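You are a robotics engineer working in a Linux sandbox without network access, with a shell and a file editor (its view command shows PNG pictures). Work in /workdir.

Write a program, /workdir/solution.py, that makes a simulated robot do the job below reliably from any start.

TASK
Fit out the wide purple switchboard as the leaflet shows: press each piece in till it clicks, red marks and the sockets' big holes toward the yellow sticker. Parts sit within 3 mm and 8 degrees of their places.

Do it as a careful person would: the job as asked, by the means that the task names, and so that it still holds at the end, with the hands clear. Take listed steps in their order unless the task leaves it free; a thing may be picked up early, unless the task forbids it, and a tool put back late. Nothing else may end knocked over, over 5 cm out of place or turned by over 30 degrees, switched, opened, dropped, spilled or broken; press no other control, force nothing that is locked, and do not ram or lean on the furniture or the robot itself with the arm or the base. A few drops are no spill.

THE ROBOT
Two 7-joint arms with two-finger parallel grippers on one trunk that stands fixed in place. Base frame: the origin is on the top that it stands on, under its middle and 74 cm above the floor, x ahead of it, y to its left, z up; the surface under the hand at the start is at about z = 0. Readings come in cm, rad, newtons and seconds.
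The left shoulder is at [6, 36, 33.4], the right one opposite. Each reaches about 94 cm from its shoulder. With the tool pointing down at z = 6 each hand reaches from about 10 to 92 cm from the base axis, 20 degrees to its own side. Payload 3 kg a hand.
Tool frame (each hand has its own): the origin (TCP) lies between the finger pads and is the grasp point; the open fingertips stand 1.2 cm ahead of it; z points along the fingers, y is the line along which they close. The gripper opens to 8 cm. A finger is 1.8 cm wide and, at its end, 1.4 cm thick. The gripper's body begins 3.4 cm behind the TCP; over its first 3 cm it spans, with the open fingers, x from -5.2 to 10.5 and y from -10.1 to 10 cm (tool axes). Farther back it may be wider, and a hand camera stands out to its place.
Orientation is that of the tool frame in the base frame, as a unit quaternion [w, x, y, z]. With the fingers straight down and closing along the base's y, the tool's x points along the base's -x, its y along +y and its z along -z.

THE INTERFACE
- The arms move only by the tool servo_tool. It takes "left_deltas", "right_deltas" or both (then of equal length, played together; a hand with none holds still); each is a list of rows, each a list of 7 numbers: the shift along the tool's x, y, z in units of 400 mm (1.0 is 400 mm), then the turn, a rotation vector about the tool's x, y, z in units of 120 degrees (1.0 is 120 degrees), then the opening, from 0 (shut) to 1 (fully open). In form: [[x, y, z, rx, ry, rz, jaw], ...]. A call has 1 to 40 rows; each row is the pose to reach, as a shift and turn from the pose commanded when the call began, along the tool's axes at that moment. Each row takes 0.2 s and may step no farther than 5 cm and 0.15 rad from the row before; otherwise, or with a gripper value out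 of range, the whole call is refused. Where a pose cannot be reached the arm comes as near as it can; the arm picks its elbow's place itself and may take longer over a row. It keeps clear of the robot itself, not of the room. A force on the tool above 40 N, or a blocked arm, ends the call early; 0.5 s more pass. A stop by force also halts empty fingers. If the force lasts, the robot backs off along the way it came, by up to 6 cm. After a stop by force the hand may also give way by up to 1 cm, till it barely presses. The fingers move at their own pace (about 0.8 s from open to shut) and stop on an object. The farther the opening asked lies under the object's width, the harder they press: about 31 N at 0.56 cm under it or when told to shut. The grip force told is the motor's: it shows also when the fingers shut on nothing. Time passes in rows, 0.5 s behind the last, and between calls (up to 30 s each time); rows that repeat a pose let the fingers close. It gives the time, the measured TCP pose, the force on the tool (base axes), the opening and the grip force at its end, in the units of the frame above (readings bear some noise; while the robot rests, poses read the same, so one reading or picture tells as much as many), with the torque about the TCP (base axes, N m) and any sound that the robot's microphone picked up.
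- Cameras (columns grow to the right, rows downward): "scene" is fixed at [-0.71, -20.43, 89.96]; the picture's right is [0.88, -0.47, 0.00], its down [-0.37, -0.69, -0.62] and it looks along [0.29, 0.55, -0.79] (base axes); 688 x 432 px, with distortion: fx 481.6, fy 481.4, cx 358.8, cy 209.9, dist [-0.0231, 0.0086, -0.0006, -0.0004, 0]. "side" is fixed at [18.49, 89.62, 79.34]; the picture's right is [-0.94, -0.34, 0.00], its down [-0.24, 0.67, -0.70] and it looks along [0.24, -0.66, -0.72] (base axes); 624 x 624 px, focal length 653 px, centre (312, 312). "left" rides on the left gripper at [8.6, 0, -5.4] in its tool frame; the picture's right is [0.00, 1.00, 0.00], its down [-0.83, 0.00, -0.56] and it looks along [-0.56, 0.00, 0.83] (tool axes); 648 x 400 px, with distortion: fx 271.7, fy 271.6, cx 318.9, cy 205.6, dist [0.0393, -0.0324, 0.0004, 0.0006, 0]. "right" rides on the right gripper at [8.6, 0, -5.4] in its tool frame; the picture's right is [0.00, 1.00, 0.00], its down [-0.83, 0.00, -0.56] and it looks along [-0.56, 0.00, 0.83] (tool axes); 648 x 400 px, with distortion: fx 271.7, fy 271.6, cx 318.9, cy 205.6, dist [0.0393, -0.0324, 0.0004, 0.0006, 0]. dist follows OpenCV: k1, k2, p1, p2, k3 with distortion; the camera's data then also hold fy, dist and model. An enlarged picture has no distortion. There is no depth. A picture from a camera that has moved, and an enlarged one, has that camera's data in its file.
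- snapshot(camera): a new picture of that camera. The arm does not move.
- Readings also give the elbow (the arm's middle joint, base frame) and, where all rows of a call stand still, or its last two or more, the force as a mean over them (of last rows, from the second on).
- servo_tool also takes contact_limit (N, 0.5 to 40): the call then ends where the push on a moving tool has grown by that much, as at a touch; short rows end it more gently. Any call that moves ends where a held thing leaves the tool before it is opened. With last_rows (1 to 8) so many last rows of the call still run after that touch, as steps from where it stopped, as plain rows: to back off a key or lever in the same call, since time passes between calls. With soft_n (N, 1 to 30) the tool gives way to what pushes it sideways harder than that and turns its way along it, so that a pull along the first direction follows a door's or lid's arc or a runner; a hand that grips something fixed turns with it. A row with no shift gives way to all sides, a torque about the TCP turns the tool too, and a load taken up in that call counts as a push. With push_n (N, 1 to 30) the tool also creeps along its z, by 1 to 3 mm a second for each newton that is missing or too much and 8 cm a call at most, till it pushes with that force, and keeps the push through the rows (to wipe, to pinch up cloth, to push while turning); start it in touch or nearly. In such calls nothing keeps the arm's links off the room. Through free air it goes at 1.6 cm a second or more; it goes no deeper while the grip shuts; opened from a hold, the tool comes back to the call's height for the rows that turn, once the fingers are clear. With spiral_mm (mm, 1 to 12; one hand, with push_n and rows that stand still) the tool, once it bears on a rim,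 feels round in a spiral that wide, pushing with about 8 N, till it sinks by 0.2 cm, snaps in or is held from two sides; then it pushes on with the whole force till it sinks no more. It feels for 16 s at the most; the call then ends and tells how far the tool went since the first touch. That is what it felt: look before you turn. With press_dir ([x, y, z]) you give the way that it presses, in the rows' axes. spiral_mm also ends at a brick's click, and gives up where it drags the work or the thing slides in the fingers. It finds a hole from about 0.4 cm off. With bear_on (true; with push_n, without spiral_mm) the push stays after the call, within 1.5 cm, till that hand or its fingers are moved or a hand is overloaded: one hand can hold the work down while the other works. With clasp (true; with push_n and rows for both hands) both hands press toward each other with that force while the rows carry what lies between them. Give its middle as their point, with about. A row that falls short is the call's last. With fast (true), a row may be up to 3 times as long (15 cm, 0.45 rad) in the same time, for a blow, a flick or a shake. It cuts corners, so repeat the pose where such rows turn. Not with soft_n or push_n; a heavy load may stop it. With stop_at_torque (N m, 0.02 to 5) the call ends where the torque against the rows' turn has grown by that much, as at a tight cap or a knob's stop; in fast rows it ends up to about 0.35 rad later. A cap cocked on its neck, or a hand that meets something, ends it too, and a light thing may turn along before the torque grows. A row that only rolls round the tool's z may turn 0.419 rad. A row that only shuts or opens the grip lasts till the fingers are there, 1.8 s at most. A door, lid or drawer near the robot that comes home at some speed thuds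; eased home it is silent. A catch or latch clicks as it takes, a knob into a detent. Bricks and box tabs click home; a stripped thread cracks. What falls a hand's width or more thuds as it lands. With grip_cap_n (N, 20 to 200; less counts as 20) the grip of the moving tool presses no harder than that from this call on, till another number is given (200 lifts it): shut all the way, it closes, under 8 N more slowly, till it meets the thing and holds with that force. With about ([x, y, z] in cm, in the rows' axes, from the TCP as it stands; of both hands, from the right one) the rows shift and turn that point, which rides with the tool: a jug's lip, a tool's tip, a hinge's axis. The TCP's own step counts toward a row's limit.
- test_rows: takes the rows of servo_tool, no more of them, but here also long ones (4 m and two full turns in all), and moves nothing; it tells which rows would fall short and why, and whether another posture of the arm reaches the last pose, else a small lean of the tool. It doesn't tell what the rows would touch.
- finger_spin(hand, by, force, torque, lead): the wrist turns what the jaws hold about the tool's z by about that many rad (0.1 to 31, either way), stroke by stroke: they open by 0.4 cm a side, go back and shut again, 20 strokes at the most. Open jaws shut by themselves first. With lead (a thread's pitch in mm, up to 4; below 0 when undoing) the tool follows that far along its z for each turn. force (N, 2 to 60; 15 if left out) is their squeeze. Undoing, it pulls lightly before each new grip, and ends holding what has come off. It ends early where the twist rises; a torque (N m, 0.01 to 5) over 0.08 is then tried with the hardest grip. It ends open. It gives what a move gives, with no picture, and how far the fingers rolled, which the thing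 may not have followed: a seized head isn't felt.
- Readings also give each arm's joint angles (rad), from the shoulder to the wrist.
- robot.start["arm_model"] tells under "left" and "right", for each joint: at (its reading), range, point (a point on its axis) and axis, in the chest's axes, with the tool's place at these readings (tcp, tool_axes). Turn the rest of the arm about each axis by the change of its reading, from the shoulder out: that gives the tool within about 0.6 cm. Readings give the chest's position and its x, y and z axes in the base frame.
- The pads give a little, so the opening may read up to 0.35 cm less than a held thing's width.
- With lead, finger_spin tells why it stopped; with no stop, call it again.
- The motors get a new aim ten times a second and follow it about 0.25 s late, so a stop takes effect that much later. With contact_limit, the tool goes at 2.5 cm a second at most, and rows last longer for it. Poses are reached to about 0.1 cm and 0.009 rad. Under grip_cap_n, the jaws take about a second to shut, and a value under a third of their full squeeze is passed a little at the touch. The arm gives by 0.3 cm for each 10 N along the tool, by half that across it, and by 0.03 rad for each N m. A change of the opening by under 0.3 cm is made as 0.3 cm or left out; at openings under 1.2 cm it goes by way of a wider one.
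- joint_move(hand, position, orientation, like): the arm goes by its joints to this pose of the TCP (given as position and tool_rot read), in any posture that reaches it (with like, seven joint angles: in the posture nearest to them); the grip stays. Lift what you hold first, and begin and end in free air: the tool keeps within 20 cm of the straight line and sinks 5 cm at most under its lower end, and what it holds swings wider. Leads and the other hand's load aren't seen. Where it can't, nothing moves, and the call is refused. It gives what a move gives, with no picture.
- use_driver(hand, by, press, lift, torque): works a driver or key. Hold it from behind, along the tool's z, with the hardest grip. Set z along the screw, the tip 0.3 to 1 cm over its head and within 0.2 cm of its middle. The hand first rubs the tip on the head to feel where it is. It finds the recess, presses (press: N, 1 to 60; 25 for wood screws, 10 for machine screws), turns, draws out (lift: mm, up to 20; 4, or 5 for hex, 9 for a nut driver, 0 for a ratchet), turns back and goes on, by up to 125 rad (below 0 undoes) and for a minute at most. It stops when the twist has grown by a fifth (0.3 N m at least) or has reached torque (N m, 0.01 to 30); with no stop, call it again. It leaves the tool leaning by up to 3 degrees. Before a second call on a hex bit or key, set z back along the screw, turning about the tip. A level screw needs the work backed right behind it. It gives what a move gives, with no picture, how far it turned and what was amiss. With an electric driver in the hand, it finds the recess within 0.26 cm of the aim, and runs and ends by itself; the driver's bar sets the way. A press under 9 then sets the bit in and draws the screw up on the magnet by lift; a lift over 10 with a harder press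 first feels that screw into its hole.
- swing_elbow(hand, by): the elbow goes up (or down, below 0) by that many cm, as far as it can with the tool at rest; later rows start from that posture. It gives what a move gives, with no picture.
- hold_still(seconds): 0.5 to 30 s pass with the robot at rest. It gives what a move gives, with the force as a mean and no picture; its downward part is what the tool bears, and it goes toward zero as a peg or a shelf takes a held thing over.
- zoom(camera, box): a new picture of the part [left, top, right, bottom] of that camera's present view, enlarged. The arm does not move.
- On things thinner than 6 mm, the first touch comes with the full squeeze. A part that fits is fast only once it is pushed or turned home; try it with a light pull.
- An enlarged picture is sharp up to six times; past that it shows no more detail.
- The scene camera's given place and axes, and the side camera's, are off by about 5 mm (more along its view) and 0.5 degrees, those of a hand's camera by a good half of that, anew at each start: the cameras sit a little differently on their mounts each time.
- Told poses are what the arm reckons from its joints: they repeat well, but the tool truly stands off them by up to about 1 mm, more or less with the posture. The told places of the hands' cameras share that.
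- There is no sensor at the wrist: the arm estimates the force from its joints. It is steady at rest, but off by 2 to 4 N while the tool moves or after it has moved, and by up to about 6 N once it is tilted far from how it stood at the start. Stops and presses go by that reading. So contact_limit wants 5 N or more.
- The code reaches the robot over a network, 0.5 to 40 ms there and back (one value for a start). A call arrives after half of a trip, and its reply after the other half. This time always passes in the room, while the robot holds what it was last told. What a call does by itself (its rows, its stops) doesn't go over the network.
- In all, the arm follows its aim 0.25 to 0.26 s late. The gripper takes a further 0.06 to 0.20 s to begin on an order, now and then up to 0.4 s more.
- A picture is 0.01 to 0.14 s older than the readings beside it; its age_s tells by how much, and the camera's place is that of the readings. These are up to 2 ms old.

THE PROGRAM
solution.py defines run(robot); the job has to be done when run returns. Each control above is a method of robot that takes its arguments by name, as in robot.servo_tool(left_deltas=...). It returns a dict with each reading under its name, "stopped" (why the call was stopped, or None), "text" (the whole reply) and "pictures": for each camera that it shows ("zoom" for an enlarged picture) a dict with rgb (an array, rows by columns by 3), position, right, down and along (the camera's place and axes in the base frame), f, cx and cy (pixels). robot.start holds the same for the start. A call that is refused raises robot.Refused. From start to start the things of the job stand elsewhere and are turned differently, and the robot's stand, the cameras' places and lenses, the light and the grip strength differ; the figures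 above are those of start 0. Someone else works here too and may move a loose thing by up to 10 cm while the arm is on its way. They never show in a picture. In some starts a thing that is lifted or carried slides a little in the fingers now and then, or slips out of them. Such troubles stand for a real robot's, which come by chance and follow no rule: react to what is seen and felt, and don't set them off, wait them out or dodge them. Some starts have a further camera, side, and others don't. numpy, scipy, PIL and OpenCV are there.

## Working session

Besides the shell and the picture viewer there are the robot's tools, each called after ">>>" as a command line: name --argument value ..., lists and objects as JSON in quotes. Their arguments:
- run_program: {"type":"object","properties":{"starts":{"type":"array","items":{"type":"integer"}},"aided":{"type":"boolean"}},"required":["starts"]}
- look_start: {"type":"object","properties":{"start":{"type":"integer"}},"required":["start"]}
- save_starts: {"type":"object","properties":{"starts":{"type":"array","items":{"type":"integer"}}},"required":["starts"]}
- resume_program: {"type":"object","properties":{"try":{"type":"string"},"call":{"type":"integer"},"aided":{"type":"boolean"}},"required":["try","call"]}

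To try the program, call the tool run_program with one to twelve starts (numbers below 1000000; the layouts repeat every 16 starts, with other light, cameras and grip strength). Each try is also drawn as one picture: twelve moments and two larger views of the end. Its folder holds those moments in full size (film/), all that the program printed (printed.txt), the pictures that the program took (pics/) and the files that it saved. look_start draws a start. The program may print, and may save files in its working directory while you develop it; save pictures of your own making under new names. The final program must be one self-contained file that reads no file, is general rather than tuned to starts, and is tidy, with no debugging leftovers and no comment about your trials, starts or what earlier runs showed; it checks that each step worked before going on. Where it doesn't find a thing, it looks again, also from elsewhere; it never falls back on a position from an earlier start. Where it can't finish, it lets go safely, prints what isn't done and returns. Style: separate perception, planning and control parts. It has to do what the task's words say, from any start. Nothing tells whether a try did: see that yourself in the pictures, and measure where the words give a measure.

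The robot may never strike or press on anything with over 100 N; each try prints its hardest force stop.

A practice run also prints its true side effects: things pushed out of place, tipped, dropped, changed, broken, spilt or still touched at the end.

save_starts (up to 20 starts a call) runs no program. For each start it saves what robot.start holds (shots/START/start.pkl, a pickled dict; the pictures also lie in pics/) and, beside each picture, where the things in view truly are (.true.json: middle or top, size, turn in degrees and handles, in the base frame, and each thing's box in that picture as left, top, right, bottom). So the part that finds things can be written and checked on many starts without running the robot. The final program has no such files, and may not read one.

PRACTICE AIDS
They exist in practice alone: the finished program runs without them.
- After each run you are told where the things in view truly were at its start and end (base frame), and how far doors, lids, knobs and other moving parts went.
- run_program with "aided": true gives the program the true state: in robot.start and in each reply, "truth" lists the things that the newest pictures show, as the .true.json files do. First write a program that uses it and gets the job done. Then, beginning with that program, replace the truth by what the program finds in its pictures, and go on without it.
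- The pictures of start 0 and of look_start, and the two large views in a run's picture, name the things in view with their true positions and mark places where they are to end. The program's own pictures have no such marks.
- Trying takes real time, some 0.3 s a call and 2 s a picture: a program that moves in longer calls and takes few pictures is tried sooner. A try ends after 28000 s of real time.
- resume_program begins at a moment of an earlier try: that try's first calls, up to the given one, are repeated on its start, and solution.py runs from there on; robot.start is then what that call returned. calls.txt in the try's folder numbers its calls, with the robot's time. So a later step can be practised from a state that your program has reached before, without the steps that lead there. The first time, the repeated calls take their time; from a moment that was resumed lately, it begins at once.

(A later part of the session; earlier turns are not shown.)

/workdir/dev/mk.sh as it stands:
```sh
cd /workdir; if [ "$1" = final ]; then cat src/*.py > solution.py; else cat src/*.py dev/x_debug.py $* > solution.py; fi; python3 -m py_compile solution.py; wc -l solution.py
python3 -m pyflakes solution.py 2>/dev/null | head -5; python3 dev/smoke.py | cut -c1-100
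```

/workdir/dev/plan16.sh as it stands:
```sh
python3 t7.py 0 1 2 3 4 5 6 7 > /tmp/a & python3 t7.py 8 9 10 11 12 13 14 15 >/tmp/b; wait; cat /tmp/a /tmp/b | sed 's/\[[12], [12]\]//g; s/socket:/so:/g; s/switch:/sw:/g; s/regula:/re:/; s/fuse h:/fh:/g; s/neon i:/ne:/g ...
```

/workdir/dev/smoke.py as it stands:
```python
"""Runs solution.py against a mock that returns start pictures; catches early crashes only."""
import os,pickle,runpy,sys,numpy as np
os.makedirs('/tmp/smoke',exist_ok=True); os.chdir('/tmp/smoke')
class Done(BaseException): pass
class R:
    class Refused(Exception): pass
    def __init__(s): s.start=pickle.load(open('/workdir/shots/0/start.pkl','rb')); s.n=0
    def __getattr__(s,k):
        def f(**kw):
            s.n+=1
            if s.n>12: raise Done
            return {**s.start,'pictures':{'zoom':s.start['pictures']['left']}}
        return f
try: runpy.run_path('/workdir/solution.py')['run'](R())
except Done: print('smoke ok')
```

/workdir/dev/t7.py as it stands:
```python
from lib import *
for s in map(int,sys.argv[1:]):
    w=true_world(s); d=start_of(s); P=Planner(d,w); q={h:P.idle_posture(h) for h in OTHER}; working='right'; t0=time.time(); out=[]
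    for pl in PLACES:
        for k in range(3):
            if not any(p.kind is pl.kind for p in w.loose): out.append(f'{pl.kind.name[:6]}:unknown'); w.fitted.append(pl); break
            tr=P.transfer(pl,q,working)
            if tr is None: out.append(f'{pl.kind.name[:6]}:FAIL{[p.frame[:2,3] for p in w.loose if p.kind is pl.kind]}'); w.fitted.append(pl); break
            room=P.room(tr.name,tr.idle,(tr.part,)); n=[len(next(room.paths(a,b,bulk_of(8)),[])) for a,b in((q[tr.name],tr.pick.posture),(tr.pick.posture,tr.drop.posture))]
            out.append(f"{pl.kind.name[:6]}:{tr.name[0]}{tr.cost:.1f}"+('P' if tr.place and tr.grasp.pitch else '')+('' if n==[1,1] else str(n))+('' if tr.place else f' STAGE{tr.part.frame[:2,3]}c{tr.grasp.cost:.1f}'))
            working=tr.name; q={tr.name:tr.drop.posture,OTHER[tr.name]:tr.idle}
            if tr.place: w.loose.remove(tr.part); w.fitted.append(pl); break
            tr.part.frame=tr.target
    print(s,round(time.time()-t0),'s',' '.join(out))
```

```bash
cd /workdir; cat src/h_hand.py; sed -n 1,200p src/i_job.py
```

```text
# ======================================================================================================
# Control: one arm with its gripper and camera
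# ======================================================================================================

SHIFT_UNIT, TURN_UNIT, MOST_ROWS = 40.0, 120 * DEG, 40
GENTLE = 12    # N; the push at which a move near the work stops


class Setback(Exception):
    """A step did not go as planned."""


class Lost(Setback):
    """The room is not as the program knows it."""


class Slipped(Lost):
    """A part has left the fingers."""


class Hand:
    def __init__(self, robot, name):
        self.robot, self.name = robot, name
        self.camera = View(robot.start["pictures"][name])
        self.mount, self.calibrated = np.eye(4), False
        self.way_out = []
        self.read(robot.start)
        self.jaw = min(self.opening, FULL_OPENING)

    def read(self, reply):
        w, x, y, z = reply[self.name + "_tool_rot"]
        self.tool = pose(reply[self.name + "_position"], Rotation.from_quat([x, y, z, w]).as_matrix())
        self.posture = np.array(reply[self.name + "_joint angles"])
        self.opening = reply[self.name + "_opening"]
        self.force = np.array(reply[self.name + "_wrist_force"])
        self.heard = str(reply.get("heard") or "")

    def play(self, poses, **options):
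        """Takes the tool through the poses, one a row. Tells whether it got to the end without a stop."""
        for done in range(0, len(poses), MOST_ROWS):
            steps = inverse(self.tool) @ np.array(poses[done:done + MOST_ROWS])
            rows = np.c_[steps[:, :3, 3] / SHIFT_UNIT, rotvec(steps[:, :3, :3]) / TURN_UNIT,
                         np.full(len(steps), self.jaw / FULL_OPENING)]
            try:
                reply = self.robot.servo_tool(**{self.name + "_deltas": rows.tolist()}, **options)
            except self.robot.Refused as refusal:
                raise Setback(f"a move of the {self.name} hand was refused: {refusal}") from refusal
            if self.stopped(reply):
                return False
            if not self.is_at(poses[done + len(steps) - 1], 3, 6 * DEG):
                raise Setback(f"the {self.name} hand fell short")
        return True

    def stopped(self, reply):
        """Takes in the reply to a move and tells whether the move was cut short."""
        self.read(reply)
        if "left the tool" in (reply["stopped"] or "") and self.jaw == 0:
            self.jaw = max(self.opening, 0.5)
            self.read(self.robot.hold_still(seconds=2))
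            raise Slipped(f"a part slipped out of the {self.name} hand")
        return bool(reply["stopped"])

    def way(self, *targets, step=3.0):
        """Rows along straight lines from the tool through the targets."""
        poses = [self.tool]
        for target in targets:
            distance, angle = apart(poses[-1], target)
            shares = np.linspace(0, 1, int(max(distance / step, angle / 0.12)) + 2)[1:]
            poses += [between(poses[-1], target, share) for share in shares]
        return poses[1:]

    def move(self, *targets):
        """Goes through the targets, which should be clear of everything."""
        for way in (targets, targets[-1:]):
            if not self.play(self.way(*way) + [targets[-1]]):
                raise Setback(f"the {self.name} hand met something on its way")
            if self.is_at(targets[-1]):
                return
        raise Setback(f"the {self.name} hand fell short")

    def is_at(self, target, distance=0.5, angle=3 * DEG):
        return bool(np.all(np.less(apart(self.tool, target), (distance, angle))))

    def withdraw(self):
        """Goes back out the way that it came in."""
        way = [target for target in self.way_out if target[2, 3] > self.tool[2, 3] + 0.3]
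        if way:
            self.move(*way)
        self.way_out = []

    def holds(self):
        return self.jaw == 0 and self.opening > 0.6

    def feel_toward(self, *targets, limit, step):
        """Creeps through the targets till something pushes back. Tells whether it did."""
        return not self.play(self.way(*targets, step=step), contact_limit=limit)

    def set_opening(self, opening):
        self.jaw = min(opening, FULL_OPENING)
        self.play([self.tool])

    def lower_and_let_go(self):
        """Sets what it holds on whatever lies straight below."""
        self.way_out = [raised(self.tool, max(TRAVEL_HEIGHT - self.tool[2, 3], 0))]
        self.feel_toward(raised(self.tool, 1.5 - self.tool[2, 3]), limit=7, step=0.3)
        self.set_opening(self.opening + 1)

    def jump(self, posture, tool):
        x, y, z, w = Rotation.from_matrix(tool[:3, :3]).as_quat().tolist()
        reply = self.robot.joint_move(hand=self.name, position=tool[:3, 3].tolist(), orientation=[w, x, y, z],
                                      like=posture.tolist())
        if self.stopped(reply):
            raise Setback(f"the {self.name} arm was stopped: {reply['stopped']}")

    def pixels(self, points):
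        """Where the points lie in the whole picture of the hand's camera."""
        return self.camera.project(carry(self.camera.frame @ inverse(self.tool @ CAMERA @ self.mount), points))

    def zoom(self, box):
        picture = self.robot.zoom(camera=self.name, box=[int(round(edge)) for edge in box])["pictures"]["zoom"]
        view = View(picture, self.mount)
        self.tool = view.told @ inverse(CAMERA)
        return view

    def look(self, points):
        """A picture enlarged round the points."""
        size = self.camera.size
        pixels = np.clip(self.pixels(points), 0, size)
        half = size / 2 * np.clip((np.ptp(pixels, axis=0) + 12) / size, 1 / 6, 1).max()
        middle = np.clip((pixels.min(0) + pixels.max(0)) / 2, half, size - half)
        return self.zoom(np.r_[middle - half, middle + half])

    def look_all_over(self):
        half = self.camera.size / 2
        return [self.zoom(np.r_[corner * (half - 8), half + corner * (half - 8) + 8]) for corner in grid((0, 1), (0, 1))]

    def fingers(self):
        return self.tool, finger_boxes(self.opening)

    def calibrate(self):
        """Finds how the camera sits on its mount from where it sees the open fingers."""
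        mount = camera_mount(self.look(carry(self.tool, grid((-1, 1), (-6, 6), (-0.7, 1.2)))), self.opening)
        self.calibrated = mount is not None
        if self.calibrated:
            self.mount = mount


# ======================================================================================================
# Control: the job
# ======================================================================================================

VIEWPOINTS = np.array([(32, -6, 52), (32, 42, 52), (43, 18, 50), (43, 54, 50), (43, -18, 50), (22, 14, 50),
                       (22, 58, 52), (22, -16, 52)], float)
CLEARANCE = 0.5       # between a part and the rim while it is lined up
PROBES = ((0, 0), (0, 0), (0.13, 0), (-0.13, 0), (0, 0.13), (0, -0.13), (0.26, 0), (-0.26, 0))
PRESSES = (28, 33, 37)
ATTEMPTS = 10         # setbacks in a row after which the job is given up


class Job:
    def __init__(self, robot):
        self.robot = robot
        self.hands = {name: Hand(robot, name) for name in OTHER}
        self.world = World()
        self.planner = Planner(robot.start, self.world)
        self.working = "right"
        self.surveys = 0

    def postures(self):
        return {name: hand.posture for name, hand in self.hands.items()}

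    # ---- Getting about

    def travel(self, hand, goal, transfer=None):
        """Brings the arm to the posture; transfer is that of the part it holds."""
        held = (transfer.part.kind, transfer.grasp.held) if transfer else ()
        room = self.planner.room(hand.name, self.hands[OTHER[hand.name]].posture, [transfer.part] if transfer else ())
        for refusals in range(5):
            if abs(hand.posture - goal).max() < 0.12:
                return
            paths = room.paths(hand.posture, goal, bulk_of(hand.opening, *held))
            path = next(itertools.islice(paths, refusals, None), None)
            if path is None:
                break
            with contextlib.suppress(self.robot.Refused):
                for posture in path:
                    hand.jump(posture, room.chain.forward(posture)[0][0])
                return
        raise Setback(f"the {hand.name} arm finds no free way")

    def take_up_position(self, name, posture, idle):
        self.travel(self.hands[OTHER[name]], idle)
        self.travel(self.hands[name], posture)
        self.working = name
        return self.hands[name]

    def rise(self):
        """Lifts both hands from where they start to above everything on the top."""
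        for hand in self.hands.values():
            lifted = raised(hand.tool, 3)
            hand.jaw = FULL_OPENING
            hand.move(lifted, pose(np.clip(lifted[:3, 3], (-np.inf, -np.inf, 42), (48, np.inf, np.inf)), lifted[:3, :3]))
            hand.calibrate()

    # ---- Looking

    def look_down_from(self, point):
        """Views of the top and the fingers in them, or None if no hand gets there."""
        viewpoint = self.planner.viewpoint(point, self.postures())
        if viewpoint is None:
            return None
        hand = self.take_up_position(*viewpoint)
        if hand.jaw < FULL_OPENING:
            hand.set_opening(FULL_OPENING)
        if not hand.calibrated:
            hand.calibrate()
        return hand.look_all_over(), hand.fingers()

    def look_round(self, point):
        """Close views of the point from above and from three sides."""
        inward = unit((WORK_MIDDLE - point) * (1, 1, 0))
        eyes = (point + aside * inward + height * Z for aside, height in ((0, 23), (6, 24), (0, 32), (12, 27), (12, 38)))
        viewpoint = first(self.planner.viewpoint(eye, self.postures()) for eye in eyes)
        if viewpoint is None:
            return []
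        hand, views = self.take_up_position(*viewpoint), []
        room, middle = self.planner.room(hand.name, viewpoint[2]), hand.tool
        hand.jaw = FULL_OPENING
        for shift in np.array([(0, 0, 0), (-4, 8, 0), (-4, -8, 0), (8, 0, 0)]):
            tool = pose(middle[:3, :3] @ CAMERA[:3, :3] @ rot(2, -np.pi / 2) @ shift) @ middle
            if (room.hand_gap([between(middle, tool, 0.5), tool], bulk_of(FULL_OPENING)) > 1.5
                    and room.best_posture([middle, tool], hand.posture)[1] < np.inf):
                with contextlib.suppress(Setback):
                    hand.play(hand.way(middle, tool) + [tool])
                views.append(hand.look(point + grid((-5.5, 5.5), (-5.5, 5.5), [0])))
        return views

    def overviews(self):
        """Looks down from one point after another. Once the board and the leaflets are found, it yields
        each time the new views with the things that hide some of them, and all that it has seen."""
        sights, told = [], 0
        self.surveys += 1
        for point in VIEWPOINTS + 2 * (self.surveys > 1) * rot(2, 2.4 * self.surveys)[:, 0]:
            with contextlib.suppress(Setback):
                sights += filter(None, [self.look_down_from(point)])
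            if len(sights) > max(told, 1) and (told or self.find_large_things(sights)):
                things = self.planner.fixed_things() + self.world.large_things()
                yield [(views, [fingers] + things) for views, fingers in sights[told:]], sights
                told = len(sights)
        if not told:
            raise Lost("the switchboard and its leaflet are not to be seen")

    def survey(self):
        """Finds the board, the leaflets and the loose parts, from as many points as that takes."""
        world, parts = self.world, []
        for new, sights in self.overviews():
            parts += [part for views, screens in new for part in find_parts(views, screens)]
            world.loose = likeliest(parts, [place.kind for place in world.open_places()])
            world.clutter = find_clutter(sights, self.planner.fixed_things(), world)
            if not world.missing_kinds() and all(part.score > SURE for part in world.loose):
                return

    def search(self):
        """Checks that the things are where they were, and looks for the parts that are not."""
        world, leads, examined = self.world, [], []
        for new, sights in self.overviews():
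            if len(new) == len(sights):
                for part in list(world.loose):
                    if part.stray or has_gone(part, new):
                        world.lose(part, part.middle)
                leads = [Part(BLANK, pose(point), 0.45) for point in world.last_seen]
            if world.missing_kinds():
                leads += [lead for views, screens in new for lead in find_leads(views, screens + world.small_things(), world)]
            for lead in sorted(leads, key=lambda lead: -lead.score):
                fresh = all(np.linalg.norm((lead.middle - point)[:2]) > 2 for point in examined)
                if world.missing_kinds() and fresh and len(examined) < 2 * len(sights) and lead.score > 0.15:
                    examined.append(lead.middle)
                    self.examine(lead.middle)
            if not world.missing_kinds():
                world.last_seen = []
                return

    def examine(self, point):
        """Looks closely for a missing part near the point, whichever way it lies, and notes it."""
        world, views = self.world, []
        with contextlib.suppress(Setback):
            views = self.look_round(point)
        if len(views) > 1:
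            parts = [part_astray(kind, point, views, world) for kind in world.missing_kinds()]
            parts = [part for part in parts if part.score > 0.55 and not is_known(part, world)]
            world.loose += sorted(parts, key=lambda part: part.score)[-1:]

    def find_large_things(self, sights):
        fits = [find_board(views, self.world.fitted, [fingers]) for views, fingers in sights]
        board = max(filter(None, fits), key=lambda fit: fit.seen, default=None)
        leaflets = find_leaflets(sights)
        if board and leaflets:
            self.world.board, self.world.leaflets = on_the_top(board.frame), leaflets
        return bool(board and leaflets)

    def review(self, hand, part):
        """Looks closely at the part and what lies round it, and notes where they are."""
        world = self.world
        views = [hand.look(part.kind.bounds(part.frame, 5))]
        screens = [hand.fingers(), *world.large_things()]
        if part.stray:
            fit = refine(part.kind.contour, part.frame, views, (0.2, 0.2, 0.1, 0.03, 0.03, 0.05), (0.4, 0.25, 0.15, 0.1),
                         screens, slack=0.08)
            moved = apart(fit.frame, part.frame)[0] > 0.3
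            seen = Part(part.kind, fit.frame if moved else part.frame, fit.support if fit.seen else 1)
        else:
            seen = part_near(part.kind, part.frame, views, 2, 20 * DEG, screens)
        if seen.kind is not part.kind or seen.score < 0.4 and (part.stray or seen.outline < 0.6):
            world.lose(part, part.middle)
            raise Lost(f"the {part.kind.name} is not where it was")
        part.frame = seen.frame
        for other in world.loose:
            if other is not part and not other.stray and views[0].shows(other.frame[:3, 3]):
                seen = part_near(other.kind, other.frame, views, 1, 0, screens)
                if seen.kind is other.kind and seen.score > LIKELY:
                    other.frame = seen.frame

    def sight_board(self, view, screens):
        """Finds the board in a view of most of it."""
        for reach, swing in ((1.5, 2 * DEG), (11, 20 * DEG)):
            fit = board_near(on_the_top(self.world.board), self.world.fitted, [view], reach, swing, screens)
            if fit.support > 0.65 and fit.seen > 60:
                self.world.board = fit.frame
                return
        raise Lost("the switchboard is not where it was")

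    def track_board(self, view, screens):
        fit = board_tracked(self.world.board, self.world.fitted, view, screens)
        if fit.support < 0.5 or fit.seen < 20:
            raise Lost("the switchboard is not where it was")
        self.world.board = fit.frame

    def sight_held(self, hand, kind, hold, around):
        """How the part sits in the fingers, from a picture that also takes in these points, with that picture."""
        view = hand.look(np.r_[kind.bounds(hand.tool @ hold, 1), around])
        fit = part_in_hand(kind, hold, view, hand.opening)
        if fit.support < 0.45:
            raise Setback(f"the {kind.name} does not sit in the fingers as it should")
        return inverse(hand.tool) @ fit.frame, view, [hand.fingers(), (fit.frame, kind.shape.boxes)]
```

```bash
cd /workdir; sed -n 201,440p src/i_job.py
```

```text
    # ---- Moving a part

    def come_in(self, hand, stop, end, limit=GENTLE):
        """Goes from above the stop to the pose end. Tells whether the hand met something."""
        hand.way_out = [stop.hover, stop.above]
        if hand.feel_toward(stop.above, stop.hover, limit=GENTLE, step=0.5):
            raise Lost(f"something is in the way of the {hand.name} hand")
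        return hand.feel_toward(end, limit=limit, step=0.3)

    def approach(self, transfer):
        """Goes to above the part. Gives the transfer as it stands after a close look."""
        hand, part = self.take_up_position(transfer.name, transfer.pick.posture, transfer.idle), transfer.part
        self.review(hand, part)
        transfer = self.planner.renewed(transfer, hand.posture)
        if transfer is None:
            raise Setback(f"the {part.kind.name} has to be taken in another way")
        if abs(hand.posture - transfer.pick.posture).max() > 0.6:
            self.travel(hand, transfer.pick.posture)
        return transfer

    def take(self, hand, transfer):
        pick, grasp, part = transfer.pick, transfer.grasp, transfer.part
        hand.set_opening(pick.opening)
        if self.come_in(hand, pick, pick.tool):
            raise Lost(f"the fingers met something beside the {part.kind.name}")
        if not hand.is_at(pick.tool):
            raise Setback(f"the {hand.name} hand does not reach the {part.kind.name}")
        hand.set_opening(0)
        if not grasp.width - 0.45 < hand.opening < grasp.span + 0.25:
            hand.set_opening(pick.opening)
            raise Lost(f"the fingers did not close on the {part.kind.name}")
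        hand.withdraw()

    def set_down(self, hand, transfer):
        """Puts the held part on the top. If it lay astray, a look tells how it has come to rest."""
        drop, part = transfer.drop, transfer.part
        self.travel(hand, drop.posture, transfer)
        self.come_in(hand, drop, raised(drop.tool, -0.1), limit=7)
        if hand.tool[2, 3] > drop.tool[2, 3] + 1:
            self.world.clutter = np.vstack([self.world.clutter, transfer.target[:3, 3]])
            raise Lost("the spot for the part is not bare")
        hand.set_opening(drop.opening)
        hand.withdraw()
        stray, part.frame = part.stray, transfer.target
        if stray:
            self.world.lose(part, part.middle)
            self.examine(part.middle)

    def bring_to_board(self, hand, transfer):
        """Carries the part to above its place. Gives the transfer for the board as found, and the hold."""
        kind, hold = transfer.part.kind, transfer.grasp.held
        for _ in range(3):
            self.travel(hand, transfer.drop.posture, transfer)
            planned = self.world.board
            hold, view, screens = self.sight_held(hand, kind, hold, carry(planned, grid((-14, 14), (-8, 8), [0])))
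            self.sight_board(view, screens)
            if np.all(np.less(apart(planned, self.world.board), (1.5, 4 * DEG))):
                return transfer, hold
            transfer = self.planner.onward(transfer)
            if transfer is None:
                break
        raise Lost("the switchboard has moved")

    def set_in(self, hand, transfer, hold):
        """Lines the part up with its place and lowers it into it."""
        kind = transfer.part.kind

        def tool_for(height, offset=(0, 0)):
            tool = self.world.board @ raised(transfer.target, height) @ inverse(hold)
            return tool @ pose((*offset, 0))

        stop = replace(transfer.drop, hover=tool_for(kind.sink + HOVER))
        if self.come_in(hand, stop, tool_for(kind.sink + CLEARANCE + 0.2)):
            raise Lost(f"the {kind.name} met something above its place")
        offsets = list(PROBES)
        for _ in range(2 * len(PROBES)):
            hold, view, screens = self.sight_held(hand, kind, hold, self.round_about(transfer.place))
            self.track_board(view, screens)
            lined_up = tool_for(kind.sink + CLEARANCE, offsets[0])
            if not hand.is_at(lined_up, 0.45, 2.5 * DEG):
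                hand.feel_toward(lined_up, limit=GENTLE, step=0.3)
                continue
            entry = self.planner.entry_depth(transfer, hold)
            entered = tool_for(kind.sink - entry, offsets.pop(0))
            met = hand.feel_toward(lined_up, lined_up, entered, limit=7, step=0.12)
            if met and hand.tool[2, 3] < tool_for(kind.sink - 0.2)[2, 3]:
                met = hand.feel_toward(entered, limit=14, step=0.08)
            if not met or hand.tool[2, 3] < tool_for(kind.sink - min(entry - 0.1, 0.6))[2, 3]:
                return
            if not offsets:
                break
            hand.move(raised(hand.tool, lined_up[2, 3] - hand.tool[2, 3]))
        raise Setback(f"the {kind.name} does not go into its place")

    def round_about(self, place):
        return carry(self.world.board, grid((-6, 6), (-6, 6), [0]) + (*place.point[:2], 0))

    def height_in_place(self, hand, transfer):
        """How far above its seat the part stands in its place."""
        kind, seat = transfer.part.kind, self.world.board @ transfer.target
        view = hand.look(self.round_about(transfer.place))
        self.track_board(view, [hand.fingers(), (raised(seat, 0.3), kind.shape.boxes)])
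        seat = self.world.board @ transfer.target
        fit = part_in_place(kind, seat, view, [hand.fingers(), *self.world.large_things()])
        if fit.support < 0.45 or not stands_in(kind, seat, fit.frame):
            raise Lost(f"the {kind.name} does not stand in its place")
        error = inverse(seat) @ fit.frame
        return error[2, 3] + max(tilt_of(error) - 3 * DEG, 0) * max(kind.size) / 2

    def press_home(self, hand, transfer):
        """Presses on the part in its place with the fingertips till it clicks."""
        kind, turn = transfer.part.kind, inverse(transfer.grasp.held)[:3, :3]
        fingertip = pose((-0.8 * np.sign(transfer.grasp.pitch), 0, TIP))

        def tool_for(height):
            return self.world.board @ transfer.target @ pose(Z * (kind.crown + height), turn) @ inverse(fingertip)

        height = self.height_in_place(hand, transfer)
        for force in PRESSES:
            hand.set_opening(kind.straddle)
            hand.feel_toward(tool_for(height + 1), tool_for(height + 0.25), limit=GENTLE, step=0.4)
            hand.feel_toward(tool_for(-1.2 - force / 30), limit=force, step=0.08)
            clicked = "snap" in hand.heard or "click" in hand.heard
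            hand.jaw = transfer.drop.opening
            hand.move(tool_for(2.3))
            before, height = height, self.height_in_place(hand, transfer)
            if height < 0.06 or clicked and height < min(0.2, before):
                self.world.loose.remove(transfer.part)
                self.world.fitted.append(transfer.place)
                return
        raise Setback(f"the {kind.name} does not click home")

    def fit(self, hand, transfer):
        """Brings the held part to its place, lets it go there and presses it home."""
        transfer, hold = self.bring_to_board(hand, transfer)
        self.set_in(hand, transfer, hold)
        hand.set_opening(transfer.drop.opening)
        hand.move(raised(hand.tool, 1.8))
        self.press_home(hand, transfer)

    def fit_as_it_stands(self, hand, transfer):
        self.planner.pressed.append(transfer.place)
        self.take_up_position(transfer.name, transfer.drop.posture, transfer.idle)
        hand.set_opening(transfer.drop.opening)
        view = hand.look(carry(self.world.board, grid((-14, 14), (-8, 8), [0])))
        self.sight_board(view, [hand.fingers(), *self.world.small_things()])
        self.come_in(hand, transfer.drop, raised(transfer.drop.tool, 1.5))
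        self.press_home(hand, transfer)

    def carry_out(self, transfer):
        hand, stop, touched = self.hands[transfer.name], transfer.pick or transfer.drop, not transfer.pick
        try:
            if transfer.pick:
                transfer, touched = self.approach(transfer), True
                self.take(hand, transfer)
                stop = transfer.drop
                (self.fit if transfer.place else self.set_down)(hand, transfer)
            else:
                self.fit_as_it_stands(hand, transfer)
            hand.withdraw()
        except Setback as setback:
            if not isinstance(setback, Slipped):
                self.planner.failures.append((transfer.name, stop.tool))
            if touched:
                self.free_hand(hand, transfer)
            raise

    def free_hand(self, hand, transfer):
        """Backs out of whatever the hand was doing and puts down what it holds."""
        for _ in range(3):
            if not hand.holds():
                break
            with contextlib.suppress(Setback):
                hand.withdraw()
                way = self.planner.aside(transfer)
                if way:
                    return self.set_down(hand, way)
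        if hand.holds():
            with contextlib.suppress(Setback):
                hand.lower_and_let_go()
        self.world.lose(transfer.part, self.resting_point(hand.tool[:3, 3]))
        with contextlib.suppress(Setback):
            hand.withdraw()

    def resting_point(self, point):
        """Where a part that is let go at the point comes down."""
        aboard = (abs(carry(inverse(self.world.board), point)[:2]) < np.divide(BOARD_SIZE[:2], 2)).all()
        return np.r_[point[:2], 1 + BOARD_SIZE[2] * aboard]

    # ---- The whole

    def do_step(self, step):
        """Fills the places of one step of the leaflet."""
        setbacks, moves, unsure = 0, 0, False
        while places := [place for place in step if place not in self.world.fitted]:
            fitted = len(self.world.fitted)
            try:
                if unsure or self.world.missing_kinds() and self.world.last_seen:
                    self.search()
                transfer = self.planner.next_transfer(places, self.postures(), self.working)
                if transfer is None:
                    raise Lost(f"no {places[0].kind.name} is to be seen where it can be taken")
                self.carry_out(transfer)
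                unsure = False
            except Setback as setback:
                print(f"Setback: {setback}.")
                setbacks, unsure = setbacks + 1, isinstance(setback, Lost)
            setbacks, moves = (0, 0) if len(self.world.fitted) > fitted else (setbacks, moves + 1)
            if setbacks == ATTEMPTS or moves == 3 * ATTEMPTS:
                raise Setback(f"the {places[0].kind.name} cannot be brought to its place")

    def do(self):
        self.rise()
        self.survey()
        for step in LEAFLET_STEPS:
            self.do_step(step)

    def clear_hands(self):
        for name, hand in self.hands.items():
            with contextlib.suppress(Setback):
                hand.withdraw()
                self.travel(hand, self.planner.idle_posture(name))


def run(robot):
    job = Job(robot)
    try:
        job.do()
    except (Setback, robot.Refused) as trouble:
        print(f"Stopping: {trouble}.")
    job.clear_hands()
    missing = [place.kind.name for place in job.world.open_places()]
    print("Not fitted: " + ", ".join(missing) + "." if missing else "All parts are fitted.")
```

```bash
sleep 200; cat /tmp/plan16.txt | cut -c1-260; pgrep -f t7.py
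```

```text
python3.13: can't open file '/workdir/t7.py': [Errno 2] No such file or directory
python3.13: can't open file '/workdir/t7.py': [Errno 2] No such file or directory
```

```bash
cd /workdir/dev; export OMP_NUM_THREADS=1; time timeout 570 bash plan16.sh | cut -c1-200
```

```text
0 13 s so:r2.3 so:r3.0 re:r2.4 fh:r1.0 sw:r7.5P sw:r2.5 S[23.5 32.2]c0.0 sw:r2.6 sw:r4.0 S[21.5 39.4]c1.5 sw:r2.6 sw:l3.2 S[34.8 48.4]c0.7 sw:r2.9 sw:l1.5 S[47.3 49.3]c0.0 sw:r2.5 bl:l4.9 ne:r2.6 knob
1 8 s so:l2.4 so:l2.3 re:l0.8 fh:l2.2 sw:r2.4 sw:r2.6 sw:r3.1 sw:r5.6P sw:r2.4 S[16.5 18.2]c0.0 sw:r3.9 bl:l3.2[2, 3] S[55.1 32.8]c1.5 bl:l2.5 ne:r3.7 knob:r2.2 fuse:r3.4
2 22 s so:r4.5P so:r3.8 re:r1.1 fh:r2.4 S[14.  21.3]c1.5 fh:l2.2 sw:l2.2 S[47.8 39.9]c0.0 sw:r5.4P sw:l5.2 S[21.5 52.8]c1.5 sw:r2.7 sw:l2.0 S[44.  54.4]c0.0 sw:r2.6 sw:l2.1 S[35.7 59.9]c0.0 sw:r2.6 sw
3 16 s so:r2.2 so:l2.4 re:l1.1 fh:r2.5 S[12.7  1. ]c0.7 fh:r1.3 sw:r2.7 sw:r2.4 sw:r3.2 sw:r3.3 S[20.  26.9]c0.0 sw:r3.2 sw:r1.4 S[39.6 32.5]c0.0 sw:r3.2 bl:l0.9 S[54.3 42.6]c0.0 bl:l2.8 ne:r3.3 knob:
4 11 s so:r3.4 so:l2.5 re:l0.5 fh:l4.3P sw:r2.5 sw:r4.1 sw:l3.7 sw:r3.7 S[10.  17.3]c0.7 sw:r3.8 sw:l8.1 S[ 3.2 23.2]c4.2 sw:l2.8 bl:r3.0 ne:r3.2 knob:r1.8 fuse:r4.9P
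5 22 s so:r3.2 so:r3.3 re:r1.3 fh:r0.9 sw:r2.5 sw:r7.1P sw:l6.5P sw:l7.7P sw:l4.1 S[22.1 43.9]c2.2 sw:l4.0 bl:l4.7 ne:r2.6 knob:r1.3 fuse:r4.3 S[15.4 27.3]c1.5 fuse:r1.3
6 15 s so:r1.6 so:r1.9 re:r1.1 fh:r1.6 sw:r3.2 S[10.5 22.4]c0.7 sw:r2.6 sw:l2.1 S[42.2 45.7]c0.0 sw:r2.9 sw:l10.5P sw:l5.5 S[16.2 46.5]c2.2 sw:r2.8 sw:l1.9 S[59.8 52.1]c0.7 sw:r3.2 bl:r2.2 S[21.  30.3
7 17 s so:r2.4 so:l2.1 re:l0.7 fh:l1.6 sw:r2.5 sw:r3.1 sw:r1.9 S[28.3 32.9]c0.0 sw:r3.5 sw:r1.6 S[42.1 32.5]c0.0 sw:r3.1 sw:l4.0 S[25.1 42. ]c2.2 sw:l3.0 bl:l3.6 ne:l1.1 S[20.3 -1.1]c0.0 ne:r3.2 knob:
8 9 s so:r2.5 so:r3.3 re:r1.0 fh:r1.1 sw:r2.5 sw:r2.8 sw:r4.4 sw:l3.6 sw:r8.0P bl:r2.9 ne:r2.4 knob:r0.6 fuse:l1.7
9 8 s so:l2.1 so:l3.1 S[38.  -8.3]c2.0 so:l1.3 re:l0.7 fh:l2.3 sw:r2.8 sw:r3.1 sw:r3.1 sw:l3.3 sw:r6.6P bl:r3.7 ne:l3.8 S[ 6.7 -7.4]c0.7 ne:r2.6 knob:l1.1 fuse:l1.1
10 17 s so:r2.2 so:r2.5 re:r0.9 fh:r2.1 sw:r3.8 S[19.6 29.2]c2.0 sw:r2.6 sw:l2.5 S[39.8 44.5]c0.0 sw:r2.6 sw:l4.7 S[32.2 45.6]c2.2 sw:r2.6 sw:l8.0P sw:l4.3 S[17.3 47.7]c2.2 sw:r2.9 bl:l3.6 ne:l1.2 S[ 
11 5 s so:l2.5 so:l2.5 re:l1.1 fh:l1.0 sw:r2.4 sw:r2.8 sw:r3.4 sw:r4.0 sw:r5.9P bl:l3.3 ne:r3.4 S[9.5 4.7]c1.5 ne:r2.9 knob:r1.9 fuse:r4.6P
12 22 s so:r2.8 so:l3.1 S[  2.6 -11.4]c0.7 so:l2.2 re:l0.8 fh:l4.5P sw:r2.8 sw:r3.8 sw:r3.9 sw:r2.6 S[24.2 35.6]c0.7 sw:r3.4 sw:l3.5[2, 3] S[57.8 36.6]c1.5 sw:l3.3 bl:r3.0 ne:l0.8 S[ 16.7 -16.2]c0.0 n
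13 16 s so:l4.7 S[11.6 -0.6]c2.0 so:l2.5 so:l2.4 S[ 14.7 -23.5]c0.7 so:l2.2 re:l2.8 S[ 50.3 -13.8]c1.5 regula:l0.6 fh:l5.7P sw:r2.5 sw:r2.4 sw:r3.3 sw:r4.2 sw:r5.0 S[19.8 38. ]c3.5 sw:r3.5 bl:r10.0 S[
14 13 s so:r2.8 so:l2.0 re:l0.8 fh:r0.9 sw:r2.3 sw:r2.6 sw:r4.3 S[17.9 27.9]c2.0 sw:r3.0 sw:r2.9 S[24.1 36.7]c0.7 sw:r2.9 sw:l9.4 S[57.1 38. ]c6.5 sw:l2.7 bl:l3.1 ne:r3.2 knob:l1.1 fuse:r2.5
15 21 s so:r3.4 so:r3.6 re:r1.2 fh:r1.2 sw:r2.4 sw:r5.0P sw:r2.6 S[13.7 22.7]c0.7 sw:r4.0 sw:r2.6 S[23.8 38.4]c0.7 sw:r3.2 sw:l2.0 S[53.9 41. ]c0.7 sw:l3.0 bl:l3.8 ne:l1.2 S[ 12.9 -11. ]c0.0 ne:r3.2 k
real	2m4.268s
user	3m52.204s
sys	0m1.561s
```

```bash
cd /workdir; grep -c . /tmp/a /tmp/b; grep -i -E "none|fail|no way" /tmp/a /tmp/b | cut -c1-100; bash dev/mk.sh final; cp solution.py dev/final_v1.py
```

```text
/tmp/a:8
/tmp/b:8
2269 solution.py
Stopping: the left hand fell short.
Not fitted: socket, socket, regulator, fuse holder, switch, switch, switch, switch, switch, blank, n
```

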